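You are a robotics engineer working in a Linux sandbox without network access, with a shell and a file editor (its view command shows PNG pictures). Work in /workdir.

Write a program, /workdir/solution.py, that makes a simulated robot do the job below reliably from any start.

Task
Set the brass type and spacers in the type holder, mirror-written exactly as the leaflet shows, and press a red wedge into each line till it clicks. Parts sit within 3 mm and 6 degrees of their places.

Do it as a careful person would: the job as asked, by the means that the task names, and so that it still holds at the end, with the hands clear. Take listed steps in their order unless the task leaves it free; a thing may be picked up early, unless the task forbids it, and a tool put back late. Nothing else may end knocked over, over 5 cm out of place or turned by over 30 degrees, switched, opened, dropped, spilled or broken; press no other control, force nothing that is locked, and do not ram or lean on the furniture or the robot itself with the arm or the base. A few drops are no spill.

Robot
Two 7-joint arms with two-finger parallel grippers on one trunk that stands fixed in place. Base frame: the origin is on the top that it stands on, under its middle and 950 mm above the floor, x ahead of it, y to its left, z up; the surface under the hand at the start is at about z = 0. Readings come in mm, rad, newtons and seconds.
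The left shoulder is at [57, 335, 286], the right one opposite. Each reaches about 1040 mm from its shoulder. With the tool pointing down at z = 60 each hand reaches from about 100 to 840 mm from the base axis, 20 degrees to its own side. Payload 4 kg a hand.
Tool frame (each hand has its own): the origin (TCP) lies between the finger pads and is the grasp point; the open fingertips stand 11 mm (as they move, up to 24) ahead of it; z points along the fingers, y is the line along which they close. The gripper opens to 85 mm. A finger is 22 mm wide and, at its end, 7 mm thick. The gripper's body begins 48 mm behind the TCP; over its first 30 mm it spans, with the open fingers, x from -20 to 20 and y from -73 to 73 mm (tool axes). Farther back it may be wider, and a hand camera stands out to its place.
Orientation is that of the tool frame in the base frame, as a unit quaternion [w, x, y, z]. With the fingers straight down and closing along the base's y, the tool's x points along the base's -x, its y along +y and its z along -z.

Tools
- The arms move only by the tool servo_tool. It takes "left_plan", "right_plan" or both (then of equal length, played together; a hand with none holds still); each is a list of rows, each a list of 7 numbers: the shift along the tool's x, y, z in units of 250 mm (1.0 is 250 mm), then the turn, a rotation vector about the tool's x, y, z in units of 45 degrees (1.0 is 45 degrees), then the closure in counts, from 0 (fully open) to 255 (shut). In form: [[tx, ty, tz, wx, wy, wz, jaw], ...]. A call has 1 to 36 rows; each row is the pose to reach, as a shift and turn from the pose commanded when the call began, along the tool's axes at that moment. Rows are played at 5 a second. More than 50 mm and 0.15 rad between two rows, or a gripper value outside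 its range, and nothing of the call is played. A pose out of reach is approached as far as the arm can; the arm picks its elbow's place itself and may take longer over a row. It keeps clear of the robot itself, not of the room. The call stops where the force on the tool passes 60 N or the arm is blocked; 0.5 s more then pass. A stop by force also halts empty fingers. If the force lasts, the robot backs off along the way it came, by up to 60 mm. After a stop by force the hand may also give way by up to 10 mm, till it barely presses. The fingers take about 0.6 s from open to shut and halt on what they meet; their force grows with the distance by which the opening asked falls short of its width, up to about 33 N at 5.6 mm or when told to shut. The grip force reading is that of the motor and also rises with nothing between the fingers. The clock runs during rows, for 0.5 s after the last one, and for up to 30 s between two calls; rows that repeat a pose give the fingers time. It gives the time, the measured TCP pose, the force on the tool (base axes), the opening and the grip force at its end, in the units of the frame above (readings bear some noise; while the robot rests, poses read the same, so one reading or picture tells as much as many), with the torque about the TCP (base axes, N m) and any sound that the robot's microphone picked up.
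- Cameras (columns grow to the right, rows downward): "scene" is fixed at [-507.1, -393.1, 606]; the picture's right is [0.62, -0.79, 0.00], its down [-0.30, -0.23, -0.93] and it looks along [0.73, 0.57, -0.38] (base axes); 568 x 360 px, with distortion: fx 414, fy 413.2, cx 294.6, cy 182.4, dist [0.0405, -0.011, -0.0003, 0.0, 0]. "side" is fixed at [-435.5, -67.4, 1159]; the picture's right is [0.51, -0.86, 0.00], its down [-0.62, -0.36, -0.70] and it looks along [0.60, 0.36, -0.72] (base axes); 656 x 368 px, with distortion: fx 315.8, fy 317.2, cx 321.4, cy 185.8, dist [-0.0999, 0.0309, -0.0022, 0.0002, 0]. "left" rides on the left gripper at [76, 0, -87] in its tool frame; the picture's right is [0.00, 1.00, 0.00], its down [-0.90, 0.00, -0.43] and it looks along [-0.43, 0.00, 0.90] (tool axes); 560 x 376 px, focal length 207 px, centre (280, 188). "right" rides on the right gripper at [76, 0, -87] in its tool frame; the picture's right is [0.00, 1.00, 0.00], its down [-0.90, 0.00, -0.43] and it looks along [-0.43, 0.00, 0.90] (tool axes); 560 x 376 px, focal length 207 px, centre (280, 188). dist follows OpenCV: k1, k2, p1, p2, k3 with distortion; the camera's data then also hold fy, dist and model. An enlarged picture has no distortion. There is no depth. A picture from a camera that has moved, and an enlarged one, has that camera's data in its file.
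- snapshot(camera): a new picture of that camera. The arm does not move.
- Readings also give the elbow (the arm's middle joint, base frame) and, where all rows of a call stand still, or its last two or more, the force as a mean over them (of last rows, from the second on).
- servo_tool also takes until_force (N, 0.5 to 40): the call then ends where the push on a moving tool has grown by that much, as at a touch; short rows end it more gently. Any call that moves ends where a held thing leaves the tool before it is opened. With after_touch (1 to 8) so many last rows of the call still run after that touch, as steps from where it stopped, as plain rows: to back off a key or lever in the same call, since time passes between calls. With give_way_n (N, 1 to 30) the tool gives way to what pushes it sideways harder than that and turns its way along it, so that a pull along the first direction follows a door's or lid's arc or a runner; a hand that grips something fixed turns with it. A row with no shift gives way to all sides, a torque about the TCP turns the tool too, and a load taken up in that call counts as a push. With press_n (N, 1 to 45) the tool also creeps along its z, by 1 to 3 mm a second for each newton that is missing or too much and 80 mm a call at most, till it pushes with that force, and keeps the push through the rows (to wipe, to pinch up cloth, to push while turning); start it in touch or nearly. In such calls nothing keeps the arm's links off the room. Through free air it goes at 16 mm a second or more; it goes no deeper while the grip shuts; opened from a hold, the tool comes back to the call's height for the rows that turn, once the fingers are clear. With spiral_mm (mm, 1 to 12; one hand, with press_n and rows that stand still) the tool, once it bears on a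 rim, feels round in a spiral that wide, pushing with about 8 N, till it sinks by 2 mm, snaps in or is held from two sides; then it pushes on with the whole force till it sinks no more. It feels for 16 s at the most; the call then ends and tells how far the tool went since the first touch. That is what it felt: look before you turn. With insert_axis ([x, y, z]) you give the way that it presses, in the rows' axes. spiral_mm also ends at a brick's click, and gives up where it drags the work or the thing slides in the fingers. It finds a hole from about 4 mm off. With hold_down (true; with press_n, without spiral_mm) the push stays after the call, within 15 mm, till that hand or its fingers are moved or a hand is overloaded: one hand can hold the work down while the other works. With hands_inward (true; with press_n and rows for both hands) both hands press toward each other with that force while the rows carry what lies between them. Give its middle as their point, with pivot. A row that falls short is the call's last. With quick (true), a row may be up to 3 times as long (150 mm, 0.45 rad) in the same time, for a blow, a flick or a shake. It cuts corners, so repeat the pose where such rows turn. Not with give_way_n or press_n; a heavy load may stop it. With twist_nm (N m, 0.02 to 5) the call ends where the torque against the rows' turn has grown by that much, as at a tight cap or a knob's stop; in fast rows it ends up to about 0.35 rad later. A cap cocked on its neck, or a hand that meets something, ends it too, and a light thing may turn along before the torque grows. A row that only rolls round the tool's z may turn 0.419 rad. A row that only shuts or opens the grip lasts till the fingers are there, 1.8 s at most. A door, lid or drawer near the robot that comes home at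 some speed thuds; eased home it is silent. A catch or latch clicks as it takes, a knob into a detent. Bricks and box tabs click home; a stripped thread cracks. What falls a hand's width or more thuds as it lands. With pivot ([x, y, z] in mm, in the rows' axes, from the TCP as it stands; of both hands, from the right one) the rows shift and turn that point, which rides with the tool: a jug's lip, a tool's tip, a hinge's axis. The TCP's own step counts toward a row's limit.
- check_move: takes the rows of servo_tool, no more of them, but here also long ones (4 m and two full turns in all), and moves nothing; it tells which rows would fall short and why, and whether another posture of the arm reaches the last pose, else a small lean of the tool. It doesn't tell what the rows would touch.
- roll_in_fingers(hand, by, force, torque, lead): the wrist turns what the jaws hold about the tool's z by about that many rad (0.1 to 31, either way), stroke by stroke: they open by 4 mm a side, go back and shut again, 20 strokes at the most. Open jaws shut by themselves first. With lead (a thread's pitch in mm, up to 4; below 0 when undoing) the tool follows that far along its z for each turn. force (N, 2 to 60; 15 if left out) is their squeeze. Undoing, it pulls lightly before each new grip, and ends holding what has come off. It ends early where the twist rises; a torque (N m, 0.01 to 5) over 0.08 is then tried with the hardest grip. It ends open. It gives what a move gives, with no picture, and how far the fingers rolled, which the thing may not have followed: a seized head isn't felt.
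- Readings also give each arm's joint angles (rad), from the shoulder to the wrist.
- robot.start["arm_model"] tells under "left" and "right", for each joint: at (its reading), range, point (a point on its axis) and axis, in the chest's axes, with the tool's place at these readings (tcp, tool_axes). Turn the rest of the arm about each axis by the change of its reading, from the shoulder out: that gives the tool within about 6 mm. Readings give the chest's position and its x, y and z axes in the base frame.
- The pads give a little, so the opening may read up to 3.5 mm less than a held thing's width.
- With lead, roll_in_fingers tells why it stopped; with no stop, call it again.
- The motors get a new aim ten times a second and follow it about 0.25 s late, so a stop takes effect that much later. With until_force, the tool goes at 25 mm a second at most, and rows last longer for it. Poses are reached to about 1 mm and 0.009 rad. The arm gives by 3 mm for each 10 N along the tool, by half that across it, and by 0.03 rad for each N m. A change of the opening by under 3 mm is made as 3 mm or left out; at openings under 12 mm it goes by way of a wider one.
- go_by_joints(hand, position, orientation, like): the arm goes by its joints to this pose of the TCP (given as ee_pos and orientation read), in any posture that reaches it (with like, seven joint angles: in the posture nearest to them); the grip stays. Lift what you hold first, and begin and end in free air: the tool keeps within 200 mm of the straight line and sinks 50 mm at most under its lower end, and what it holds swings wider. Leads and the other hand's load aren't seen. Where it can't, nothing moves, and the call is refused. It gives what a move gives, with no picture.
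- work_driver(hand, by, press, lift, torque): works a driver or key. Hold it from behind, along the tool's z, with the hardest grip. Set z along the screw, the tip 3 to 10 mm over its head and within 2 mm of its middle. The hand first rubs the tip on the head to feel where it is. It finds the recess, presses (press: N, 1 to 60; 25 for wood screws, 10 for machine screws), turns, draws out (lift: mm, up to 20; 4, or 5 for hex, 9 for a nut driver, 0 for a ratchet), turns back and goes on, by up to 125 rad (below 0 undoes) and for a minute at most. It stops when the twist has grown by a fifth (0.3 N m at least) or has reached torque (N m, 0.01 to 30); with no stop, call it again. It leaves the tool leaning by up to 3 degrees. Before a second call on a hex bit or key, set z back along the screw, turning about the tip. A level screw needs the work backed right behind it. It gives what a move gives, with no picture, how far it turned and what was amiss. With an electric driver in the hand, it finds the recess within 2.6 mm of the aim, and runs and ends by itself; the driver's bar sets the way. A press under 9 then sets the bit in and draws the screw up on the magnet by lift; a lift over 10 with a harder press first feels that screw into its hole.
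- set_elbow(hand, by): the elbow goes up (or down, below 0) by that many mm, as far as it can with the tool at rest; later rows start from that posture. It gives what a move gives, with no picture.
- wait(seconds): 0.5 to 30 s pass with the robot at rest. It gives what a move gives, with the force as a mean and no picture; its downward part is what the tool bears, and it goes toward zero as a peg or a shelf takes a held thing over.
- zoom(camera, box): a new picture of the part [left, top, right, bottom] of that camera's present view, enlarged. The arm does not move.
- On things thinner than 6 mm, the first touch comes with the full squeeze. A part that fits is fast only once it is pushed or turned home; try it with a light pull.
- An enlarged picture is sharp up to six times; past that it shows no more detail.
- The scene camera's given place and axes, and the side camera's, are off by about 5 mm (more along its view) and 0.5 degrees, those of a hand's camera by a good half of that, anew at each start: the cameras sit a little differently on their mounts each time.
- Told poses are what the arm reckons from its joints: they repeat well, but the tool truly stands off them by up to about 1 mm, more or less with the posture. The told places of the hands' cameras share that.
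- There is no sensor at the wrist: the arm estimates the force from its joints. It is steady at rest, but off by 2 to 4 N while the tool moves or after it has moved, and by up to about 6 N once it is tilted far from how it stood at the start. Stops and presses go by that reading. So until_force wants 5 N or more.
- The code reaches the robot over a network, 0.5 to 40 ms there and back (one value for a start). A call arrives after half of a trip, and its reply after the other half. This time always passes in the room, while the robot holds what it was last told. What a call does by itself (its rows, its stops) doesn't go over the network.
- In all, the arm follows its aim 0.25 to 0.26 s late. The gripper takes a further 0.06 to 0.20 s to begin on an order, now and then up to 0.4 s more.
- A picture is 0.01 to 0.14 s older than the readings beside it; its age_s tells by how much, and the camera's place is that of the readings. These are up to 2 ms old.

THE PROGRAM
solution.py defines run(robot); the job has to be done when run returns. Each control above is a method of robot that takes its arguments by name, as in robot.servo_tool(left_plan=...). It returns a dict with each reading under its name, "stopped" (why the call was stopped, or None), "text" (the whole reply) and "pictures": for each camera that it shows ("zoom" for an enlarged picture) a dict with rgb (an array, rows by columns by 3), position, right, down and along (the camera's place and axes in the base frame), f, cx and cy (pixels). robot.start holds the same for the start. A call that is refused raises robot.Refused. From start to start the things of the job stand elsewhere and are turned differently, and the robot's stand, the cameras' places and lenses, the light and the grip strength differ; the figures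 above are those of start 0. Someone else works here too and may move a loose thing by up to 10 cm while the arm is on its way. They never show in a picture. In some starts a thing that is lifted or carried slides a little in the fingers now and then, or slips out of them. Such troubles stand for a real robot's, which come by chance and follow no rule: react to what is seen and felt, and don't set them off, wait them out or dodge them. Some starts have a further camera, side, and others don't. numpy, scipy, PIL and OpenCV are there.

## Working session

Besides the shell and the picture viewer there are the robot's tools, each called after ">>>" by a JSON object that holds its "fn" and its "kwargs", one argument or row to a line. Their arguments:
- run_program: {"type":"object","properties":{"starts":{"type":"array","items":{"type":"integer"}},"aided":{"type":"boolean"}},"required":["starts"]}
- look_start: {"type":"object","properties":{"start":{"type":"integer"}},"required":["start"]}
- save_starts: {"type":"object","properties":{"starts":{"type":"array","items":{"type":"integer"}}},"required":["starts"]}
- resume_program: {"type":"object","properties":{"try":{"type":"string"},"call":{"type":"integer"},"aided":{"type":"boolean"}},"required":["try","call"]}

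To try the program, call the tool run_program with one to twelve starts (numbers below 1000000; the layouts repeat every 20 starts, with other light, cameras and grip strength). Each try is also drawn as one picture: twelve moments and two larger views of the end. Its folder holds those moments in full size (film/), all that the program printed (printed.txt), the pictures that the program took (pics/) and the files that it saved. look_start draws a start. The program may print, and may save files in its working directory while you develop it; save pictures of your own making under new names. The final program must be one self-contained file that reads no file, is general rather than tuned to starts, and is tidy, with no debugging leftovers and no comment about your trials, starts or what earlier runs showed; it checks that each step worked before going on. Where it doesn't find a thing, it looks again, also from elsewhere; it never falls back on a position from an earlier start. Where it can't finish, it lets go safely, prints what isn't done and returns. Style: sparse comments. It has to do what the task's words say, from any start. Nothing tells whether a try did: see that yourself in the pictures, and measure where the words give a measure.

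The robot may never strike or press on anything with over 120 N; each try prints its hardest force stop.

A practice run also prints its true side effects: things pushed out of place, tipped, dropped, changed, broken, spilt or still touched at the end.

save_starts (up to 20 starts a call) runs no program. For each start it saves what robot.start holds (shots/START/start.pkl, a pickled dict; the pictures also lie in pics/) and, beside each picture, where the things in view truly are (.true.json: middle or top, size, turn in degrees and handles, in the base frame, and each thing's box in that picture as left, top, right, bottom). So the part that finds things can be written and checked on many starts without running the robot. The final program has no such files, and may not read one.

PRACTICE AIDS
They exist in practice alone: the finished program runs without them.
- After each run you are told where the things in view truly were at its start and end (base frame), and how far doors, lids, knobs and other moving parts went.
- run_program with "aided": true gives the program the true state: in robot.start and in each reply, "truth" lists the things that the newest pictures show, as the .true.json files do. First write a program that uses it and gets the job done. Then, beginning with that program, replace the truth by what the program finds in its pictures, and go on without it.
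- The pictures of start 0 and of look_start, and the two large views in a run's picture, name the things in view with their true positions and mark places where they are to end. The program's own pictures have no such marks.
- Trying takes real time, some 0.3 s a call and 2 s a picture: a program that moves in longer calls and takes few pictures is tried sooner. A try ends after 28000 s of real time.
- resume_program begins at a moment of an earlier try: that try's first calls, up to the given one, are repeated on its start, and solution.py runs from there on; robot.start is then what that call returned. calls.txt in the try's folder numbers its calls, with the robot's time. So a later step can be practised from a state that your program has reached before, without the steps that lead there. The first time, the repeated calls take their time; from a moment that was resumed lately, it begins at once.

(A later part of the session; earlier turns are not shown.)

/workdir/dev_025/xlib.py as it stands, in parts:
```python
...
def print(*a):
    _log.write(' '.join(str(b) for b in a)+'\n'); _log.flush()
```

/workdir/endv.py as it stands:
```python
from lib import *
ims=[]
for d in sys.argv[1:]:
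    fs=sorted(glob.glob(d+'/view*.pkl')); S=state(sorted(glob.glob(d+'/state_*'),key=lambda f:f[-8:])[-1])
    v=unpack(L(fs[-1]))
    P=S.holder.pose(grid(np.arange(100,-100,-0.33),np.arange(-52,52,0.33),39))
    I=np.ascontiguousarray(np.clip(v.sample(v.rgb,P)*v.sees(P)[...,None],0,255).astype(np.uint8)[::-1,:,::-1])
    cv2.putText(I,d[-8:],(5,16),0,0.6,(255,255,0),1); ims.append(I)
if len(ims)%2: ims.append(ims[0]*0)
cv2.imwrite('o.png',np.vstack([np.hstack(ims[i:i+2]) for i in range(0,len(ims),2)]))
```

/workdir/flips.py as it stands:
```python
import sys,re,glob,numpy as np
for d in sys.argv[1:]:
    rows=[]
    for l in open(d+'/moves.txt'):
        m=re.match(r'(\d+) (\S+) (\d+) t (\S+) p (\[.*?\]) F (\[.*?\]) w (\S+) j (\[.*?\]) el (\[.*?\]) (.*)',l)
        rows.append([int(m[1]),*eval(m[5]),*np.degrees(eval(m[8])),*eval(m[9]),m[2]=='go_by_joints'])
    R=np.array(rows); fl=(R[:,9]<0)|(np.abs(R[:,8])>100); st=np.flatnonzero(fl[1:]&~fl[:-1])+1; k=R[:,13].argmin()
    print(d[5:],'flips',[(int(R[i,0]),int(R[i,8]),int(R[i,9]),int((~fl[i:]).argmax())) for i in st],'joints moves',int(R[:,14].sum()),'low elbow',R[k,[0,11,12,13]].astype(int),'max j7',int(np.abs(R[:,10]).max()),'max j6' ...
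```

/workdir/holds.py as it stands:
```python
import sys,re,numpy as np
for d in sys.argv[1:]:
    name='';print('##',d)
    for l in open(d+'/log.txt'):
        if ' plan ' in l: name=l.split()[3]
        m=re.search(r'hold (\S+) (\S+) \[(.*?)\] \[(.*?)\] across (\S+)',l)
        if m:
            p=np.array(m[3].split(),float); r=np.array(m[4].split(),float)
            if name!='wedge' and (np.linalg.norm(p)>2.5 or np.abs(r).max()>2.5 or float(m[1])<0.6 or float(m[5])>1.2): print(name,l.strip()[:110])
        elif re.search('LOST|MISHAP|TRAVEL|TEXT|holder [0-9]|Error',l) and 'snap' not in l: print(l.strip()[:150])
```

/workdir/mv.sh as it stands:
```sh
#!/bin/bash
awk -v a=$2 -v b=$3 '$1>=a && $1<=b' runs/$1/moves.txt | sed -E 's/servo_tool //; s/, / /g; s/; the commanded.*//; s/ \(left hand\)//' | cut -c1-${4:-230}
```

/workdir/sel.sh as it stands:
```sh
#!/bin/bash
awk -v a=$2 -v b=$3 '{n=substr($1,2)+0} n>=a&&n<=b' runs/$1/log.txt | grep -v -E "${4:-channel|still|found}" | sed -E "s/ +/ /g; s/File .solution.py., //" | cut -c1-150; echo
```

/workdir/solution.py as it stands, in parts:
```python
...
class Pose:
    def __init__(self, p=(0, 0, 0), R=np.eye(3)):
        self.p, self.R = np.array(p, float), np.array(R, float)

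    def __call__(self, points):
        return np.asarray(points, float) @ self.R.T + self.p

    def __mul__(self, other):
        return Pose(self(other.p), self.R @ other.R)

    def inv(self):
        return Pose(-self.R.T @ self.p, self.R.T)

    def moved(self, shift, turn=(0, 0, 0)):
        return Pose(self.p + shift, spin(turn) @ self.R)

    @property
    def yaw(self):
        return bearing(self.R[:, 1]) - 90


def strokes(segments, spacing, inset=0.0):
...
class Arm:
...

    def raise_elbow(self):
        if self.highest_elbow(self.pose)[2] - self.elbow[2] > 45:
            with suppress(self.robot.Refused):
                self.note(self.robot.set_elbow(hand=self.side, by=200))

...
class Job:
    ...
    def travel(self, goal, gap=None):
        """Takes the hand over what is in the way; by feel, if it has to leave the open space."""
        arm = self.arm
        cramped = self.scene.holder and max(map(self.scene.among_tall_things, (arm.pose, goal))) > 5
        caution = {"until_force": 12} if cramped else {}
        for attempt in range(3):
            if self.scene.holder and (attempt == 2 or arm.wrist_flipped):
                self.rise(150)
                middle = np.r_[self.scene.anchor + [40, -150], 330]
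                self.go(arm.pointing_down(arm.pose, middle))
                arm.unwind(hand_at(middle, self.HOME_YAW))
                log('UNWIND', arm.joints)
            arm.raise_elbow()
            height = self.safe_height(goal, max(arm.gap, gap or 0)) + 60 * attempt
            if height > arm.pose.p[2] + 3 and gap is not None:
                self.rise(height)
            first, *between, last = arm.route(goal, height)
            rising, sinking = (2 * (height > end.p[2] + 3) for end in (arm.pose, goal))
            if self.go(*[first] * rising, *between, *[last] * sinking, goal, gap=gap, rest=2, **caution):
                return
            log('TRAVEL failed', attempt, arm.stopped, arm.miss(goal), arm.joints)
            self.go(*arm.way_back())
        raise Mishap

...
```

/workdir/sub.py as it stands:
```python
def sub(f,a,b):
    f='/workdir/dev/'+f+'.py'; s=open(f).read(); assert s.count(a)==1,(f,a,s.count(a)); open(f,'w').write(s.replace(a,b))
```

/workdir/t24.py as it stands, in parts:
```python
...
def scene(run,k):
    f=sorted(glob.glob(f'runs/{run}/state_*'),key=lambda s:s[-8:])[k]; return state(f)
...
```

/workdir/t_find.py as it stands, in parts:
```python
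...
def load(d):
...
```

```bash
cd /workdir; grep -c leant runs/025*/moves.txt; python flips.py runs/025* | cut -c1-200; python holds.py runs/025* | grep -E "##|LOST|MISHAP|TRAVEL|Error" | cut -c1-160; grep -h "TEXT" runs/025*/log.txt | cut -c1-200 | head; python endv.py runs/025*
```

```text
runs/025_start58/moves.txt:0
runs/025_start68/moves.txt:0
runs/025_start70/moves.txt:0
runs/025_start71/moves.txt:0
runs/025_start72/moves.txt:0
runs/025_start73/moves.txt:0
025_start58 flips [(144, 50, -32, 6)] joints moves 0 low elbow [155 171 -75 260] max j7 167 max j6 91
025_start68 flips [] joints moves 0 low elbow [353 120 -75 377] max j7 147 max j6 92
025_start70 flips [] joints moves 0 low elbow [208 245 -37 368] max j7 142 max j6 97
025_start71 flips [] joints moves 0 low elbow [615 194 -50 406] max j7 152 max j6 89
025_start72 flips [] joints moves 1 low elbow [371 262 -28 375] max j7 158 max j6 108
025_start73 flips [(126, -72, 0, 2)] joints moves 0 low elbow [573 155 -73 359] max j7 156 max j6 94
## runs/025_start58
## runs/025_start68
[216 1421] LOST I 0.00 [293.75  10.61  55.3 ]
[217 1423] MISHAP File "solution.py", line 1288, in go
[294 1923] LOST I 0.00 [435.04  58.36  55.2 ]
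[295 1925] MISHAP File "solution.py", line 1288, in go
## runs/025_start70
## runs/025_start71
[223 1476] MISHAP File "solution.py", line 1567, in pick
[364 2208] LOST M 0.00 [347.7  -11.93  46.5 ]
[365 2210] MISHAP File "solution.py", line 1288, in go
[437 2532] LOST 2 0.00 [225.75  39.72  69.5 ]
[438 2535] MISHAP File "solution.py", line 1288, in go
## runs/025_start72
[28 190] TRAVEL failed 0 None 37.05 [175.21 -48.82  94.48 105.71  50.48  75.97  -4.58]
[32 204] TRAVEL failed 1 None 66.99 [175.38 -44.92  90.93  97.57  45.21  83.59  -0.52]
[282 1735] LOST T 0.00 [277.4   80.34  42.5 ]
[283 1737] MISHAP File "solution.py", line 1288, in go
[315 1939] LOST T 0.00 [274.82 108.13  74.64]
[316 1941] MISHAP File "solution.py", line 1288, in go
## runs/025_start73
[287 1840] MISHAP File "solution.py", line 1567, in pick
[532 3248] TEXT ['heard: snap']
[215 1416] TEXT ['stopped in row 8 (left hand): the held thing left the tool; the commanded pose is now the measured one']
[293 1919] TEXT ['stopped in row 15 (left hand): the held thing left the tool; the commanded pose is now the measured one']
[448 2746] TEXT ['heard: snap']
[637 3652] TEXT ['heard: snap']
[236 1496] TEXT ['heard: snap']
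[564 3312] TEXT ['heard: snap']
[305 1887] TEXT ['heard: snap']
[363 2205] TEXT ['stopped in row 2 (left hand): the held thing left the tool; the commanded pose is now the measured one']
[436 2528] TEXT ['stopped in row 4 (left hand): the held thing left the tool; the commanded pose is now the measured one']
```

View /workdir/o.png

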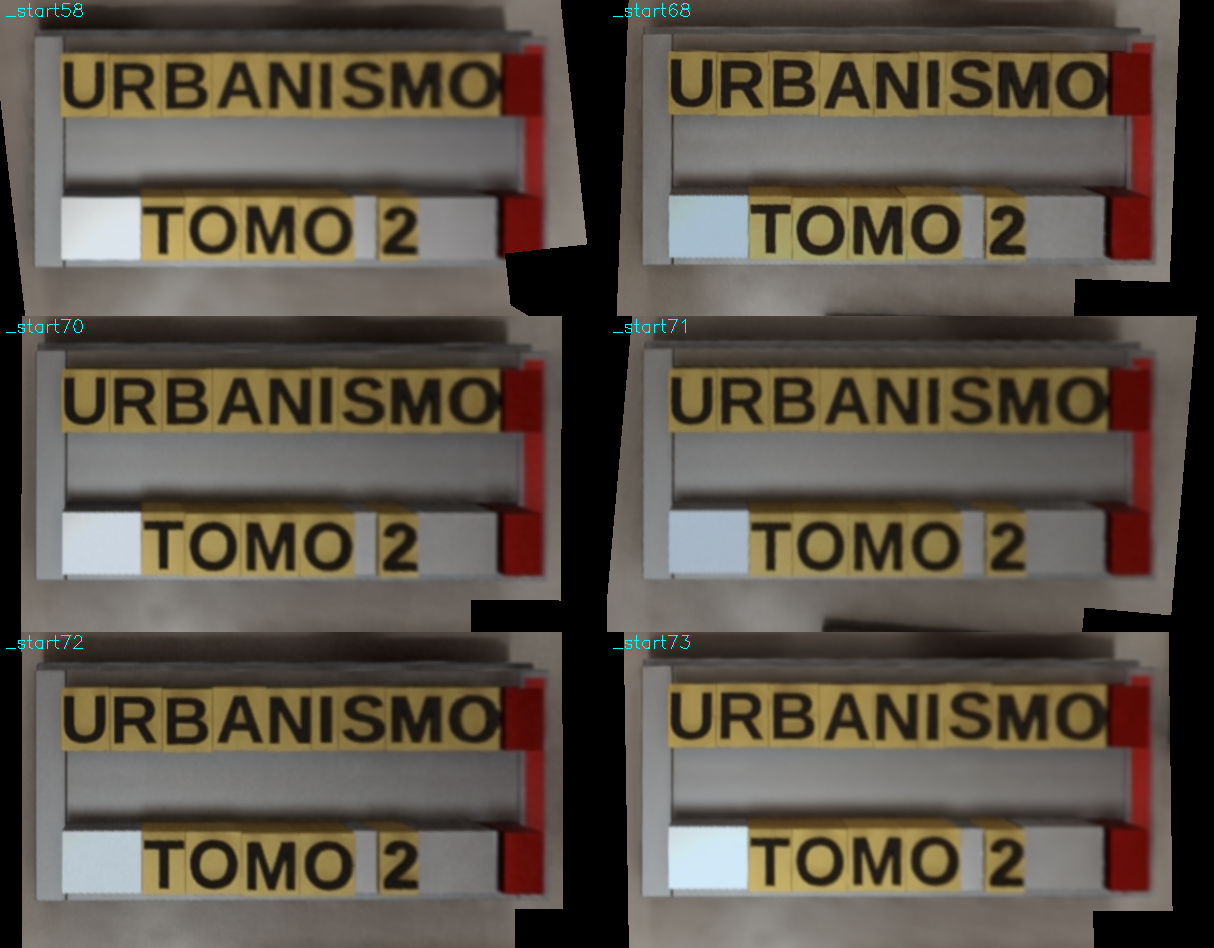

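```bash
cd /workdir; cat endv.py | head -20; cat flips.py; sed -n 1567p solution.py; ./sel.sh 025_start71 205 250 | cut -c1-170; ./sel.sh 025_start73 270 312 | cut -c1-170; ./mv.sh 025_start72 14 40 | cut -c1-200
```

```text
from lib import *
ims=[]
for d in sys.argv[1:]:
    fs=sorted(glob.glob(d+'/view*.pkl')); S=state(sorted(glob.glob(d+'/state_*'),key=lambda f:f[-8:])[-1])
    v=unpack(L(fs[-1]))
    P=S.holder.pose(grid(np.arange(100,-100,-0.33),np.arange(-52,52,0.33),39))
    I=np.ascontiguousarray(np.clip(v.sample(v.rgb,P)*v.sees(P)[...,None],0,255).astype(np.uint8)[::-1,:,::-1])
    cv2.putText(I,d[-8:],(5,16),0,0.6,(255,255,0),1); ims.append(I)
if len(ims)%2: ims.append(ims[0]*0)
cv2.imwrite('o.png',np.vstack([np.hstack(ims[i:i+2]) for i in range(0,len(ims),2)]))
import sys,re,glob,numpy as np
for d in sys.argv[1:]:
    rows=[]
    for l in open(d+'/moves.txt'):
        m=re.match(r'(\d+) (\S+) (\d+) t (\S+) p (\[.*?\]) F (\[.*?\]) w (\S+) j (\[.*?\]) el (\[.*?\]) (.*)',l)
        rows.append([int(m[1]),*eval(m[5]),*np.degrees(eval(m[8])),*eval(m[9]),m[2]=='go_by_joints'])
    R=np.array(rows); fl=(R[:,9]<0)|(np.abs(R[:,8])>100); st=np.flatnonzero(fl[1:]&~fl[:-1])+1; k=R[:,13].argmin()
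    print(d[5:],'flips',[(int(R[i,0]),int(R[i,8]),int(R[i,9]),int((~fl[i:]).argmax())) for i in st],'joints moves',int(R[:,14].sum()),'low elbow',R[k,[0,11,12,13]].astype(int),'max j7',int(np.abs(R[:,10]).max()),'max j6',int(R[:,9].max()))
            raise Mishap
[206 1392] hold 0.83 0.83 [ 0.85 -0.25 -1.24] [-0. 0.2 0. ] across 1.52 gap 20.80
[209 1405] put [ 0.29 -0.33 2.82] [ 0.3 -0.7 1.2]
[211 1412] ===== wedge
[221 1451] examined wedge sc 64 m 0.70 at [419. 156.2 6.4] up [-1. 0. 0.] lean 0 low -0.0 yaw -106 True
[221 1455] plan wedge 46.59 ('[1.46 0. 1.36] [ -0. -125. -0.]', 94, 30.0, np.True_) [419. 158.1 10.65] [ -0. -0. -90.]
[223 1476] hover wedge sc -29 m 0.10 at [419.2 157.5 6.5] up [1. 0. 0.] lean 0 low 0.0 yaw 74 shift [0.21 1.34 0. ] -0.07
[223 1476] MISHAP line 1567, in pick
[223 1476] ===== wedge
[242 1563] examined wedge sc 72 m 0.77 at [215.2 -75.6 7. ] up [-1. -0. -0.] lean 1 low 0.4 yaw 4 True
[242 1564] plan wedge 94.89 ('[ 2.45 0. -4.35] [127.3 0. 127.3]', 154, 30.0, np.True_) [419. 158.1 6.45] [ 80.2 61.5 -80.2]
[244 1582] hover wedge sc 60 m 0.72 at [215.1 -75.3 6.4] up [-1. -0. -0.] lean 0 low -0.0 yaw 4 shift [-0.02 0.35 -0. ] -0.20
[247 1590] closed 20.80 21.00 0.00 [-0.01 0.07 0.5 ] [-0.3 0.9 0.2]
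[250 1613] hold 0.82 0.82 [ 0.22 -0.03 0.33] [ 0. -0.2 -0. ] across 0.40 gap 20.80

[270 1775] hold 0.87 0.87 [-0.64 -0. 0.25] [-0. -0.3 -0. ] across 0.69 gap 20.70
[272 1783] put [ 0.01 0. -0.4 ] [-1. 2. 1.]
[274 1788] ===== wedge
[285 1831] examined wedge sc 52 m 0.71 at [426.9 205.6 10.7] up [-0. 0. 1.] lean 0 low -0.0 yaw -90 True
[285 1831] plan wedge 4.04 ('[-5.75 0. 1.15] [180. 0. 0.]', 111, 29.0, np.True_) None
[287 1840] hover wedge sc -27 m 0.11 at [427.5 205.9 10.6] up [-0. -0. 1.] lean 0 low -0.0 yaw -90 shift [ 0.67 0.37 -0. ] 0.58
[287 1840] MISHAP line 1567, in pick
[287 1840] ===== wedge
[306 1920] examined wedge sc 65 m 0.71 at [217.1 -62.7 10.9] up [-0.9 0.5 0. ] lean 28 low 0.2 yaw -89 True
[306 1923] plan wedge 126.99 ('[-0.4 -4.13 0. ] [75.7 58.1 58.1]', 123, 30.3, np.True_) [427. 161.1 6.45] [ 110.4 29.6 -110.4]
[308 1953] hover wedge sc 74 m 0.83 at [217. -62.4 10.9] up [-0.9 0.5 0. ] lean 28 low 0.2 yaw -89 shift [-0.04 0.3 -0. ] -0.00
[311 1962] closed 21.60 21.30 0.60 [-0.37 -0.41 -0.07] [-1.1 -0.5 0.7]

14 9 t 26.6 p [350.9 149.1 113.7] F [1.2 0.9 0.2] w 85.1 j [2.99 -0.517 2.267 2.15 0.597 0.733 -2.693] el [264.0 345.1 653.9] 
16 14 t 30.0 p [330.0 169.8 113.5] F [0.8 -1.1 -0.4] w 85.1 j [2.737 -0.716 1.826 2.243 0.916 0.927 -1.496] el [315.0 425.1 607.0] 
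18 set_elbow 0 t 32.0 p [329.9 170.1 114.0] F [0.7 0.4 0.8] w 85.1 j [3.042 -0.412 2.414 2.232 0.461 0.646 -0.963] el [225.0 330.1 673.0] ['left hand out of reach approached as far as the arm can: row
19 14 t 35.3 p [351.8 190.8 113.7] F [0.7 -0.8 1.6] w 85.1 j [2.667 -0.698 1.871 2.217 0.892 0.906 0.215] el [301.9 438.8 611.9] 
21 set_elbow 0 t 37.1 p [351.7 190.9 113.7] F [-0.5 -0.4 0.1] w 85.1 j [2.925 -0.443 2.365 2.21 0.506 0.668 0.654] el [235.8 351.8 668.1] ['left hand out of reach approached as far as the arm can: row
22 12 t 40.1 p [370.8 176.9 114.6] F [0.4 0.9 -0.4] w 85.1 j [2.747 -0.672 1.981 2.14 0.822 0.885 1.518] el [303.1 416.1 618.9] 
24 set_elbow 0 t 42.3 p [370.9 176.7 114.4] F [0.6 0.7 0.8] w 85.1 j [3.054 -0.45 2.512 2.129 0.414 0.684 1.967] el [241.0 329.0 665.9] ['left hand out of reach approached as far as the arm can: row 1
25 2 t 43.3 p [370.6 176.8 188.5] F [1.3 -0.3 -0.6] w 85.1 j [2.787 -0.354 2.176 2.028 0.36 0.939 1.993] el [198.1 365.0 681.9] 
26 12 t 46.2 p [335.5 84.4 189.3] F [0.9 1.0 -0.9] w 85.1 j [3.016 -0.483 2.023 1.96 0.517 1.023 0.337] el [251.2 339.1 660.9] 
28 5 t 47.5 p [344.9 36.2 189.1] F [0.8 0.2 -0.3] w 85.1 j [3.058 -0.852 1.649 1.845 0.881 1.326 -0.08] el [372.0 344.1 568.1] ['left hand out of reach approached as far as the arm can: row 2 (row 2: 
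29 3 t 48.4 p [346.1 35.7 190.2] F [1.1 -0.3 0.3] w 85.1 j [3.058 -0.85 1.651 1.84 0.881 1.328 -0.077] el [372.0 344.1 568.1] ['left hand out of reach approached as far as the arm can: row 1 (row 1: j
30 set_elbow 0 t 49.2 p [346.1 35.7 190.0] F [1.1 -0.3 0.3] w 85.1 j [3.058 -0.852 1.651 1.84 0.881 1.328 -0.077] el [372.0 344.1 568.1] ['left hand out of reach approached as far as the arm can: row 
31 2 t 50.2 p [345.9 35.9 250.4] F [1.3 0.1 0.3] w 85.1 j [3.026 -0.777 1.567 1.73 0.785 1.45 -0.007] el [350.1 352.1 590.0] 
32 6 t 50.9 p [347.1 26.4 250.1] F [1.1 0.0 -0.1] w 85.1 j [3.061 -0.784 1.587 1.703 0.789 1.459 -0.009] el [353.1 341.9 588.0] ['left hand out of reach approached as far as the arm can: row 1 (row 1:
33 1 t 51.6 p [346.3 35.5 250.1] F [0.8 0.5 0.1] w 85.1 j [3.028 -0.778 1.571 1.728 0.785 1.45 -0.005] el [350.1 351.0 590.1] 
34 1 t 52.4 p [346.1 35.2 250.1] F [1.1 0.4 0.0] w 85.1 j [3.021 -0.777 1.564 1.735 0.787 1.442 -0.007] el [350.0 353.0 590.1] 
35 3 t 53.6 p [389.4 45.3 354.4] F [0.9 1.1 -1.1] w 85.1 j [3.025 -0.702 1.548 1.386 0.714 1.723 0.136] el [326.1 349.1 610.9] 
36 go_by_joints 0 t 59.7 p [390.4 44.6 354.0] F [0.7 0.5 0.7] w 85.1 j [0.915 0.298 0.295 1.36 -0.087 1.497 0.948] el [140.9 234.1 687.8] 
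37 4 t 61.0 p [389.6 45.7 474.4] F [0.0 -0.2 0.6] w 85.1 j [0.871 0.33 0.283 0.923 -0.096 1.897 0.939] el [153.1 228.1 683.1] 
38 13 t 64.1 p [350.2 0.2 188.6] F [1.6 0.3 -0.8] w 85.1 j [0.991 0.429 0.208 1.719 -0.103 1.004 0.826] el [160.8 184.9 668.0] 
40 6 t 65.9 p [223.7 -14.3 189.2] F [0.1 -0.9 0.4] w 85.1 j [1.262 0.309 0.178 1.904 -0.068 0.932 0.522] el [105.0 209.0 685.9] 
```

```bash
cd /workdir; ./mv.sh 025_start58 130 156 | cut -c1-170; ./sel.sh 025_start58 128 160 | cut -c1-170;  ./mv.sh 025_start73 118 136 | cut -c1-170; ./sel.sh 025_start73 115 140 | cut -c1-170
```

```text
130 1 t 204.2 p [477.2 161.3 36.7] F [-1.3 1.7 -1.9] w 24.8 j [0.546 0.7 0.232 1.873 -0.26 0.571 -0.15] el [296.2 193.0 606.8] 
131 2 t 205.1 p [478.0 161.7 66.8] F [-0.3 -0.4 -1.9] w 24.8 j [0.56 0.641 0.255 1.855 -0.237 0.648 -0.169] el [277.1 199.9 622.1] 
132 2 t 206.2 p [478.2 161.7 129.4] F [0.1 -1.2 -0.8] w 24.8 j [0.586 0.529 0.29 1.796 -0.187 0.815 -0.209] el [241.0 216.0 648.0] 
133 14 t 209.6 p [364.4 140.4 128.7] F [1.4 -0.1 -1.3] w 85.1 j [1.108 0.442 0.749 2.079 -0.435 0.778 -1.662] el [147.8 168.1 663.9] 
135 5 t 211.2 p [481.0 127.4 128.8] F [2.0 0.7 -1.3] w 85.1 j [0.887 0.641 0.691 1.717 -0.487 0.965 -1.576] el [226.2 136.8 621.1] 
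137 22 t 216.2 p [493.1 163.5 129.0] F [-0.5 0.9 -1.8] w 85.1 j [0.311 0.565 -0.08 1.709 0.058 0.869 0.892] el [275.9 266.0 641.0] 
138 4 t 217.5 p [494.0 167.5 129.2] F [-1.5 0.1 1.0] w 85.1 j [0.253 0.569 -0.154 1.71 0.11 0.871 1.115] el [279.9 278.9 641.1] 
140 5 t 219.2 p [376.7 166.9 128.9] F [0.8 -1.6 0.2] w 85.1 j [0.33 0.382 -0.185 2.061 0.108 0.707 0.984] el [208.9 285.1 676.9] 
142 16 t 228.2 p [395.1 161.1 113.4] F [1.0 1.6 0.7] w 85.1 j [0.056 0.506 -0.557 2.009 0.393 0.733 2.241] el [261.1 324.9 655.0] 
144 10 t 235.1 p [462.4 162.2 61.5] F [-1.4 1.0 0.4] w 27.1 j [1.4 0.939 1.141 2.428 0.878 -0.572 1.494] el [127.0 -6.0 530.0] 
146 1 t 235.9 p [463.0 161.1 51.0] F [0.2 3.1 -1.3] w 27.1 j [1.395 0.979 1.129 2.426 0.845 -0.599 1.497] el [130.9 -14.8 516.1] 
147 1 t 237.3 p [462.8 161.5 29.5] F [-1.0 0.8 1.1] w 27.1 j [1.379 1.063 1.103 2.429 0.775 -0.665 1.513] el [140.0 -31.9 485.1] 
148 1 t 238.4 p [462.8 161.4 29.7] F [-0.5 0.7 1.4] w 18.2 j [1.379 1.063 1.103 2.429 0.775 -0.665 1.513] el [140.0 -31.8 486.0] 
149 2 t 239.4 p [462.4 161.2 61.0] F [-0.4 2.2 -1.8] w 18.2 j [1.403 0.942 1.143 2.424 0.885 -0.571 1.484] el [126.0 -7.0 529.0] 
150 set_elbow 0 t 243.2 p [462.6 161.0 60.9] F [0.5 1.2 -0.1] w 18.2 j [0.894 0.641 0.337 2.41 -0.44 -0.405 2.915] el [223.1 137.0 622.0] ['left hand out of reach approac
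151 27 t 249.3 p [478.1 162.3 79.0] F [0.1 1.0 -2.1] w 18.2 j [0.995 0.817 0.993 1.84 -0.838 0.967 0.616] el [236.1 74.2 570.0] 
152 30 t 255.9 p [478.7 143.4 41.6] F [1.3 0.5 0.9] w 18.2 j [1.333 1.595 1.438 1.227 -0.602 1.578 -1.742] el [170.0 -75.9 268.9] 
154 1 t 256.7 p [479.3 143.0 34.4] F [1.6 1.2 -0.2] w 18.2 j [1.33 1.606 1.431 1.218 -0.607 1.576 -1.752] el [170.8 -76.0 265.0] 
155 4 t 258.1 p [479.2 142.4 28.0] F [1.0 0.5 -0.5] w 18.2 j [1.33 1.614 1.424 1.215 -0.614 1.573 -1.761] el [171.2 -75.0 260.9] 
156 1 t 259.5 p [479.2 142.4 27.9] F [1.0 0.5 -0.3] w 24.8 j [1.33 1.614 1.424 1.215 -0.614 1.573 -1.761] el [171.2 -75.0 260.9] 
[129 986] put [-0.03 -0.5 -0.11] [-1.5 1.5 -2.6]
[131 994] ===== A
[141 1048] first A sc 80 m 0.62 at [479.2 162. 10.6] up [ 0. -1. 0.] lean 0 low 0.1 yaw 27
[143 1082] examined A sc 78 m 0.59 at [479.2 161.9 10.8] up [ 0. -1. 0.] lean 0 low 0.2 yaw 30 True
[143 1083] plan A 62.86 ('[0. 0.19 3.26] [-94.2 -94.2 -49. ]', 161, 26.8, np.True_) [479. 162.1 10.75] [ 0. 0. -0.]
[145 1108] hover A sc 144 m 0.69 at [479.9 161.3 10.5] up [-0. -1. 0.] lean 0 low 0.0 yaw 95 shift [ 0.68 -0.57 0. ] 65.58
[148 1120] closed 18.20 17.80 0.60 [0.37 0.3 0.34] [-0.5 0.7 1.4]
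[153 1198] hold 0.82 0.82 [0.26 0.71 0.26] [ 0.3 0. -0. ] across 0.81 gap 18.20
[155 1207] put [ 0.5 -0.07 0.31] [ 1. 0.5 -0.5]
[157 1215] ===== A

118 4 t 173.9 p [290.7 163.5 129.3] F [-0.3 0.3 0.8] w 85.2 j [0.332 0.265 -0.346 2.269 0.152 0.627 0.78] el [164.0 300.0 692.2] 
120 22 t 195.3 p [352.3 161.5 129.2] F [-1.3 0.4 0.7] w 85.2 j [0.796 0.34 0.349 2.136 -0.182 0.686 -1.607] el [164.0 231.9 682.1] 
121 6 t 197.0 p [357.7 161.6 113.9] F [-0.9 0.7 1.4] w 85.2 j [0.813 0.391 0.396 2.14 -0.251 0.654 -1.787] el [176.1 216.0 673.9] 
123 10 t 201.7 p [355.7 91.2 61.1] F [-0.2 -0.2 0.5] w 26.9 j [-0.248 0.752 -0.618 2.3 -1.183 0.208 -0.576] el [333.9 406.1 596.0] 
125 1 t 202.5 p [356.3 89.8 50.9] F [-0.3 -0.4 0.3] w 26.9 j [-0.288 0.815 -0.688 2.304 -1.236 0.126 -0.513] el [349.0 423.1 577.0] 
126 1 t 203.5 p [355.9 89.4 39.3] F [-1.1 -1.0 0.5] w 26.9 j [-0.36 0.916 -0.806 2.307 -1.267 -0.007 -0.456] el [367.0 453.1 546.0] 
127 1 t 204.4 p [356.0 89.4 39.3] F [-1.0 -0.7 1.0] w 18.0 j [-0.36 0.916 -0.806 2.307 -1.265 -0.007 -0.456] el [366.8 454.1 545.9] 
128 1 t 205.1 p [356.4 89.9 60.5] F [-1.1 -0.6 -1.5] w 18.0 j [-0.258 0.759 -0.639 2.307 -1.236 0.185 -0.541] el [336.0 410.1 593.9] 
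129 28 t 211.4 p [427.3 177.5 37.9] F [-0.7 2.3 -0.2] w 18.0 j [1.19 1.185 0.648 1.48 0.098 1.271 -2.32] el [212.0 -30.9 440.0] 
131 1 t 212.2 p [426.7 175.8 30.8] F [-0.8 2.1 -0.4] w 18.0 j [1.19 1.201 0.644 1.471 0.093 1.267 -2.325] el [213.1 -32.8 435.1] 
132 4 t 213.5 p [426.8 176.4 23.6] F [-1.3 2.2 -0.7] w 18.0 j [1.187 1.213 0.641 1.47 0.087 1.258 -2.328] el [214.0 -34.0 429.1] 
133 1 t 214.9 p [426.8 176.5 23.5] F [-1.4 2.2 -0.1] w 24.8 j [1.187 1.213 0.641 1.47 0.087 1.258 -2.328] el [214.0 -34.0 429.1] 
134 2 t 215.8 p [427.2 177.0 54.5] F [-0.7 1.3 -1.3] w 24.8 j [1.197 1.154 0.66 1.487 0.106 1.29 -2.306] el [207.0 -27.1 452.0] 
135 2 t 216.8 p [427.2 177.1 119.3] F [-0.3 1.8 0.5] w 24.8 j [1.206 1.028 0.679 1.499 0.168 1.375 -2.272] el [195.0 -6.1 500.0] 
136 10 t 219.3 p [312.4 183.9 129.1] F [1.5 -0.1 0.7] w 84.8 j [0.946 0.271 0.511 2.272 -0.213 0.642 -1.847] el [131.9 240.0 690.8] 
[119 919] first A sc 53 m 0.58 at [355.6 77.5 10.9] up [ 0. -1. 0.] lean 0 low 0.3 yaw -5
[122 983] examined A sc 61 m 0.57 at [355.6 77.5 10.9] up [-0. -1. 0.] lean 1 low 0.3 yaw 7 True
[122 984] plan A 59.01 ('[ 0. -9.41 -0.14] [-94.2 -94.2 -49. ]', 51, 26.8, np.True_) [427. 206.1 10.75] [ 0. 0. -0.]
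[124 999] hover A sc 143 m 0.71 at [356. 75.9 10.5] up [-0. -1. 0.] lean 0 low 0.0 yaw 7 shift [ 0.38 -1.53 0. ] 0.52
[127 1009] closed 18.00 17.80 0.50 [ 0.06 -0.47 0.32] [-1. -0.7 1. ]
[130 1043] hold 0.77 0.77 [-0.01 0.56 0.25] [ 0.3 0. -0. ] across 0.61 gap 18.00
[132 1052] put [-0.2 -0.39 -0.46] [-1.3 2.2 -0.7]
[134 1060] ===== A
```

```bash
cd /workdir; cat > t33.py <<'E'
import sys,re,glob,numpy as np
for d in sys.argv[1:]:
    rows=[]
    for l in open(d+'/moves.txt'):
        m=re.match(r'(\d+) (\S+) (\d+) t (\S+) p (\[.*?\]) F (\[.*?\]) w (\S+) j (\[.*?\]) el (\[.*?\]) (.*)',l)
        rows.append([int(m[1]),*np.degrees(eval(m[8])),np.linalg.norm(eval(m[6]))])
    R=np.array(rows); b=np.abs(R[:,1])>125
    print(d[5:],'j1',int(R[:,1].min()),int(R[:,1].max()),'j2',int(R[:,2].min()),'calls',R[b,0].astype(int)[[0,-1]] if b.any() else '',int(b.sum()),'maxF',int(R[:,8].max()))
E
python t33.py runs/01[89]* runs/02[015]*; ./mv.sh 025_start72 1 14 | cut -c1-150; python - <<'E'
import pickle
s=pickle.load(open('/workdir/shots/0/start.pkl','rb'))
print([j['range'] for j in s['arm_model']['left']['joints']] if 'joints' in s['arm_model']['left'] else s['arm_model']['left'])
E
```

```text
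018_start64 j1 10 10 j2 43 calls  0 maxF 15
1 0 t 0.8 p [400.1 227.3 348.4] F [0.0 0.0 0.1] w 85.1 j [2.276 -0.415 1.548 1.642 0.415 1.511 2.386] el [175.0 446.9 673.0] 
2 1 t 1.5 p [399.5 226.7 364.0] F [-0.8 0.1 0.5] w 85.1 j [2.272 -0.408 1.534 1.599 0.408 1.557 2.395] el [173.0 445.1 675.0] 
3 0 t 5.4 p [399.5 227.1 364.0] F [-0.8 0.4 0.5] w 85.1 j [2.272 -0.408 1.532 1.599 0.408 1.559 2.395] el [172.8 445.8 675.1] 
4 16 t 9.2 p [329.7 185.9 354.4] F [-0.4 1.0 -1.7] w 85.1 j [1.74 -0.105 1.159 1.745 0.098 1.44 0.972] el [74.9 365.9 705.0] 
6 15 t 14.2 p [343.9 215.0 224.3] F [0.9 2.3 0.1] w 85.1 j [2.304 -0.37 1.648 2.073 0.419 1.075 1.761] el [167.1 430.0 680.0] 
8 14 t 17.6 p [384.0 213.4 223.8] F [-1.5 0.4 -0.5] w 85.1 j [2.672 -0.262 2.213 1.965 0.248 1.033 0.475] el [159.9 363.0 694.0] 
10 14 t 21.0 p [358.0 116.0 224.2] F [0.8 0.7 0.2] w 85.1 j [2.897 -0.384 2.058 1.901 0.384 1.091 -1.515] el [212.0 353.0 678.0] 
12 13 t 24.2 p [321.0 136.3 223.7] F [1.1 0.9 -0.8] w 85.1 j [2.84 -0.222 2.103 2.021 0.225 1.016 -2.768] el [147.9 342.1 697.1] 
14 9 t 26.6 p [350.9 149.1 113.7] F [1.2 0.9 0.2] w 85.1 j [2.99 -0.517 2.267 2.15 0.597 0.733 -2.693] el [264.0 345.1 653.9] 
{'at': [-0.49166, 0.60127, -1.01456, 1.41529, 0.50754, 1.40202, 2.61904], 'range': [[-3.05433, 3.05433], [-2.19911, 2.19911], [-3.05433, 3.05433], [0.03491, 2.53073], [-3.05433, 3.05433], [-2.04204, 2.04204], [-3.05433, 3.05433]], 'point': [[60.0, 330.0, -128.3], [57.5, 334.7, 0.0], [159.4, 396.6, 173.5], [261.9, 447.7, 350.0], [437.3, 339.4, 318.2], [527.5, 286.8, 300.5], [527.4, 286.4, 133.0]], 'axis': [[0.0, 0.0, -1.0], [-0.4722, 0.8815, 0.0], [0.4987, 0.2671, 0.8246], [0.368, 0.7961, -0.4805], [0.8525, -0.4951, -0.1675], [0.502, 0.8649, -0.0015], [-0.0002, -0.0016, -1.0]], 'slides': [False, False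, False, False, False, False, False], 'tcp': [527.4, 286.2, -9.0], 'tool_axes': [[-1.0, 0.0034, 0.0002], [0.0034, 1.0, -0.0016], [-0.0002, -0.0016, -1.0]]}Traceback (most recent call last):
  File "/workdir/t33.py", line 4, in <module>
    for l in open(d+'/moves.txt'):
             ~~~~^^^^^^^^^^^^^^^^
FileNotFoundError: [Errno 2] No such file or directory: 'runs/019_start41/moves.txt'
```

```bash
cd /workdir; python t33.py $(for f in runs/*/moves.txt; do dirname $f; done | tail -45) 2>&1 | cut -c1-100; for s in shots/*/start.pkl; do python - <<E
import pickle,numpy as np
s=pickle.load(open('$s','rb')); j=np.degrees(s['left_joint angles'])
if j[1]<5 or abs(j[0])>90: print('$s',j.round(),s['left_ee_pos'])
E
done
```

```text
013_start45 j1 -27 81 j2 0 calls  0 maxF 34
013_start47 j1 -29 81 j2 0 calls  0 maxF 31
013_start50 j1 -20 86 j2 0 calls  0 maxF 31
014_start42 j1 -4 85 j2 -1 calls  0 maxF 2
014_start44 j1 -1 79 j2 0 calls  0 maxF 3
014_start46 j1 -13 99 j2 -2 calls  0 maxF 19
014_start48 j1 -18 99 j2 0 calls  0 maxF 19
014_start49 j1 -38 172 j2 -42 calls [ 7 32] 15 maxF 32
014_start51 j1 -21 79 j2 0 calls  0 maxF 32
014_start52 j1 -30 80 j2 0 calls  0 maxF 33
014_start53 j1 -37 114 j2 1 calls  0 maxF 20
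014_start54 j1 -39 90 j2 -2 calls  0 maxF 31
014_start55 j1 -34 85 j2 1 calls  0 maxF 32
014_start56 j1 -20 68 j2 0 calls  0 maxF 32
014_start57 j1 -16 60 j2 0 calls  0 maxF 3
016_start49 j1 -29 -4 j2 44 calls  0 maxF 2
017_start59 j1 -9 78 j2 0 calls  0 maxF 33
017_start62 j1 -52 67 j2 -10 calls  0 maxF 31
017_start64 j1 -13 95 j2 0 calls  0 maxF 18
017_start69 j1 -48 76 j2 0 calls  0 maxF 32
017_start74 j1 -28 91 j2 -4 calls  0 maxF 32
017_start77 j1 -31 68 j2 0 calls  0 maxF 32
018_start64 j1 10 10 j2 43 calls  0 maxF 15
020_start41 j1 -50 75 j2 -8 calls  0 maxF 35
020_start64 j1 -17 81 j2 0 calls  0 maxF 4
020_start69 j1 -39 71 j2 -1 calls  0 maxF 6
020_start74 j1 -76 119 j2 -14 calls  0 maxF 5
021_start60 j1 -34 89 j2 1 calls  0 maxF 19
021_start61 j1 -35 90 j2 0 calls  0 maxF 18
021_start63 j1 -44 63 j2 1 calls  0 maxF 34
021_start65 j1 -40 67 j2 1 calls  0 maxF 17
021_start66 j1 -40 63 j2 0 calls  0 maxF 19
021_start67 j1 -22 64 j2 0 calls  0 maxF 31
022_start41 j1 -51 77 j2 -8 calls  0 maxF 31
022_start64 j1 -6 96 j2 0 calls  0 maxF 5
022_start69 j1 -39 73 j2 -3 calls  0 maxF 32
022_start74 j1 -63 82 j2 -11 calls  0 maxF 31
023_start67 j1 -6 76 j2 -6 calls  0 maxF 3
024_start67 j1 -34 79 j2 -6 calls  0 maxF 31
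025_start58 j1 -17 80 j2 0 calls  0 maxF 31
025_start68 j1 -13 95 j2 0 calls  0 maxF 17
025_start70 j1 -5 68 j2 0 calls  0 maxF 32
025_start71 j1 -30 78 j2 0 calls  0 maxF 33
025_start72 j1 -20 175 j2 -48 calls [ 1 35] 24 maxF 31
025_start73 j1 -39 94 j2 0 calls  0 maxF 18
```

```bash
cd /workdir; python - <<'E'
from sub import sub
sub('p5','if self.scene.holder and (attempt == 2 or arm.wrist_flipped):','if self.scene.holder and (attempt == 2 or arm.wrist_flipped or arm.shoulder_wound):')
sub('p3','''    def raise_elbow(self):''','''    @property
    def shoulder_wound(self):
        return abs(self.joints[0]) > 130

    def raise_elbow(self):''')
E
cat fin.py; python fin.py; wc -l solution.py; grep -nE "log\(|keep\(|save_state|print\(|open\(|pickle|_count|_tb|show\(|sp\(" solution.py; awk 'length>130' solution.py | wc -l; python -m pyflakes solution.py 2>&1 | head; grep -n "#" solution.py | cut -c1-170
```

```text
import re, subprocess
src = ''.join(open(f'dev/p{i}.py').read() for i in range(6))
out = []
for line in src.split('\n'):
    s = line.strip()
    if re.match(r'(log|keep|save_state)\(', s):
        if "log('MISHAP'" in s:
            out.append(line[:len(line) - len(line.lstrip())] + 'continue')
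        continue
    if s.startswith('self.force = '):
        continue
    out.append(line)
open('solution.py', 'w').write('\n'.join(out).rstrip('\n') + '\n')
subprocess.run('python -m py_compile solution.py; wc -l solution.py; grep -nE "log\\(|keep\\(|save_state|_count|_tb|\\.force" solution.py; python -m pyflakes solution.py 2>/dev/null', shell=True)
1795 solution.py
1795 solution.py
1795:    print("Not done: " + "; ".join(faults) if faults else "Both lines are set and their wedges have clicked.")
5
python3.13: No module named pyflakes
11:# The leaflet's lines, from the holder's plain end toward its red strip.
17:# Width in mm, and the mirrored outline in tenths of a mm with the black on its left.
128:# ---------------------------------------------------------------- seeing
309:            # Bare steel mirrors what it stands on, so its edges are faint, the low ones most of all.
675:    # One view tells little about a shift along the line of sight.
852:# ---------------------------------------------------------------- moving
1013:        # The camera's told place is brought into step with the hand's.
1021:# ---------------------------------------------------------------- planning
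1059:            # After a quarter turn the pad's other corner is the low one, and has to clear the table too.
1196:        # A piece that is put down awkwardly can be turned to the best of these places by one more move.
1235:# ---------------------------------------------------------------- the job
1267:    # Getting about
1354:    # Finding things
1542:    # Handling pieces
1564:        # A spacer's two long sides differ by a millimetre only, which the fingers tell better than the camera.
```

```bash
cd /workdir; python - <<'E'
import ast,re,collections
src=open('solution.py').read(); t=ast.parse(src)
names=collections.Counter(re.findall(r'[A-Za-z_]\w*',src))
for n in ast.walk(t):
    if isinstance(n,(ast.FunctionDef,ast.ClassDef)) and names[n.name]<2: print('unused def',n.name)
    if isinstance(n,ast.Name) and isinstance(n.ctx,ast.Store) and names[n.id]<2: print('unused name',n.id,n.lineno)
    if isinstance(n,ast.Attribute) and isinstance(n.ctx,ast.Store) and names[n.attr]<2: print('unused attr',n.attr,n.lineno)
    if isinstance(n,ast.FunctionDef):
        st={x.id for x in ast.walk(n) if isinstance(x,ast.Name) and isinstance(x.ctx,ast.Store)}|{a.arg for a in n.args.args}
        ld={x.id for x in ast.walk(n) if isinstance(x,ast.Name) and isinstance(x.ctx,ast.Load)}
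        if st-ld-{'_','self'}: print('unused local',n.name,st-ld-{'_','self'})
E
n=$(grep -n "the job" solution.py | cut -d: -f1 | tail -1); sed -n '/def set_type/,$p' solution.py; sed -n '/def press_wedge/,/def clear_away/p' solution.py
```

```text
unused def __call__
unused def __mul__
    def set_type(self):
        self.clear_the_way()
        for _ in range(3):
            self.find_holder()
            if self.calibrate_camera():
                break
        else:
            raise GiveUp("the hand's camera could not be matched to the holder")
        self.survey(self.TILES)
        self.set_lines()

    def set_lines(self):
        steps = Counter()
        for line, names in enumerate(LINES):
            while (count := len(self.forme.lines[line])) < len(names):
                steps[line, count] += 1
                if steps[line, count] > 20:
                    raise GiveUp(f"the {names[count]} could not be set in line {line + 1}")
                try:
                    if self.held:
                        self.put_aside()
                    self.advance(names[count], line, steps[line, count] - 1)
                except Mishap:
                    continue

    def faults(self):
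        views = self.view_holder()
        return [f"the {piece.name} in line {line + 1} is not seen in its place"
                for line, pieces in enumerate(self.forme.lines) for piece in pieces if not self.still_set(piece, views)]

    def withdraw(self):
        """Puts down what the hand still holds and takes the hand up, clear of everything."""
        with suppress(Mishap, self.robot.Refused):
            if self.held:
                self.put_aside()
        with suppress(Mishap, self.robot.Refused):
            self.rise(140)
            if self.scene.holder and not self.held:
                self.travel(self.lookout([*(self.scene.anchor + [40, -120]), 250], self.HOME_YAW), gap=85)


def run(robot):
    job = Job(robot)
    try:
        job.set_type()
        faults = job.faults()
    except (GiveUp, Mishap, robot.Refused) as trouble:
        faults = [str(trouble) or "the arm could not get where it had to"]
        faults += [f"line {line + 1} still lacks {' '.join(names[len(done):])}"
                   for line, (names, done) in enumerate(zip(LINES, job.forme.lines)) if len(done) < len(names)]
    job.withdraw()
    print("Not done: " + "; ".join(faults) if faults else "Both lines are set and their wedges have clicked.")
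    def press_wedge(self, wedge):
        """Presses on the wedge with the shut fingers; tells whether it clicked."""
        arm = self.arm
        top = wedge.pose.p + wedge.shape.half[2] * EZ
        for lean in (0, 3, 6, 9, 12):
            away_from_shoulder = about(np.cross(EZ, top - arm.shoulder), lean)
            hand = Pose(top, away_from_shoulder @ self.scene.holder.pose.R) * Pose(-6 * EX, FLIP)
            if arm.reaches(hand, 3):
                break
        self.travel(hand.moved(14 * EZ), gap=0)
        self.go(hand.moved(-2.5 * EZ), until_force=6)
        for force in (18, 32, 45):
            if not arm.clicked:
                self.go(press_n=force, rest=5)
        self.go(hand.moved(22 * EZ), rest=1)
        return arm.clicked

    def drag(self, piece):
        """Draws a piece that lies in a channel away from the line's end, with the shut fingers pressed on it."""
        arm, holder = self.arm, self.scene.holder
        way = -holder.pose.R[:, 0]
        shift = way * np.clip(holder.pose.inv()(piece.pose.p)[0] + Holder.END - 19, 0, 35)
        hand = hand_at([*(piece.pose.p + 6 * way)[:2], Holder.TOP - 3], bearing(way))
        self.travel(hand.moved(28 * EZ), gap=0)
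        self.go(hand, until_force=6)
        self.go(arm.aim.moved(shift), step=3, press_n=8)
        self.go(arm.aim.moved(28 * EZ))
        piece.pose, piece.sure = piece.pose.moved(shift), False
        self.last_seen = piece.pose.p

    def clear_away(self, pieces, line):
```

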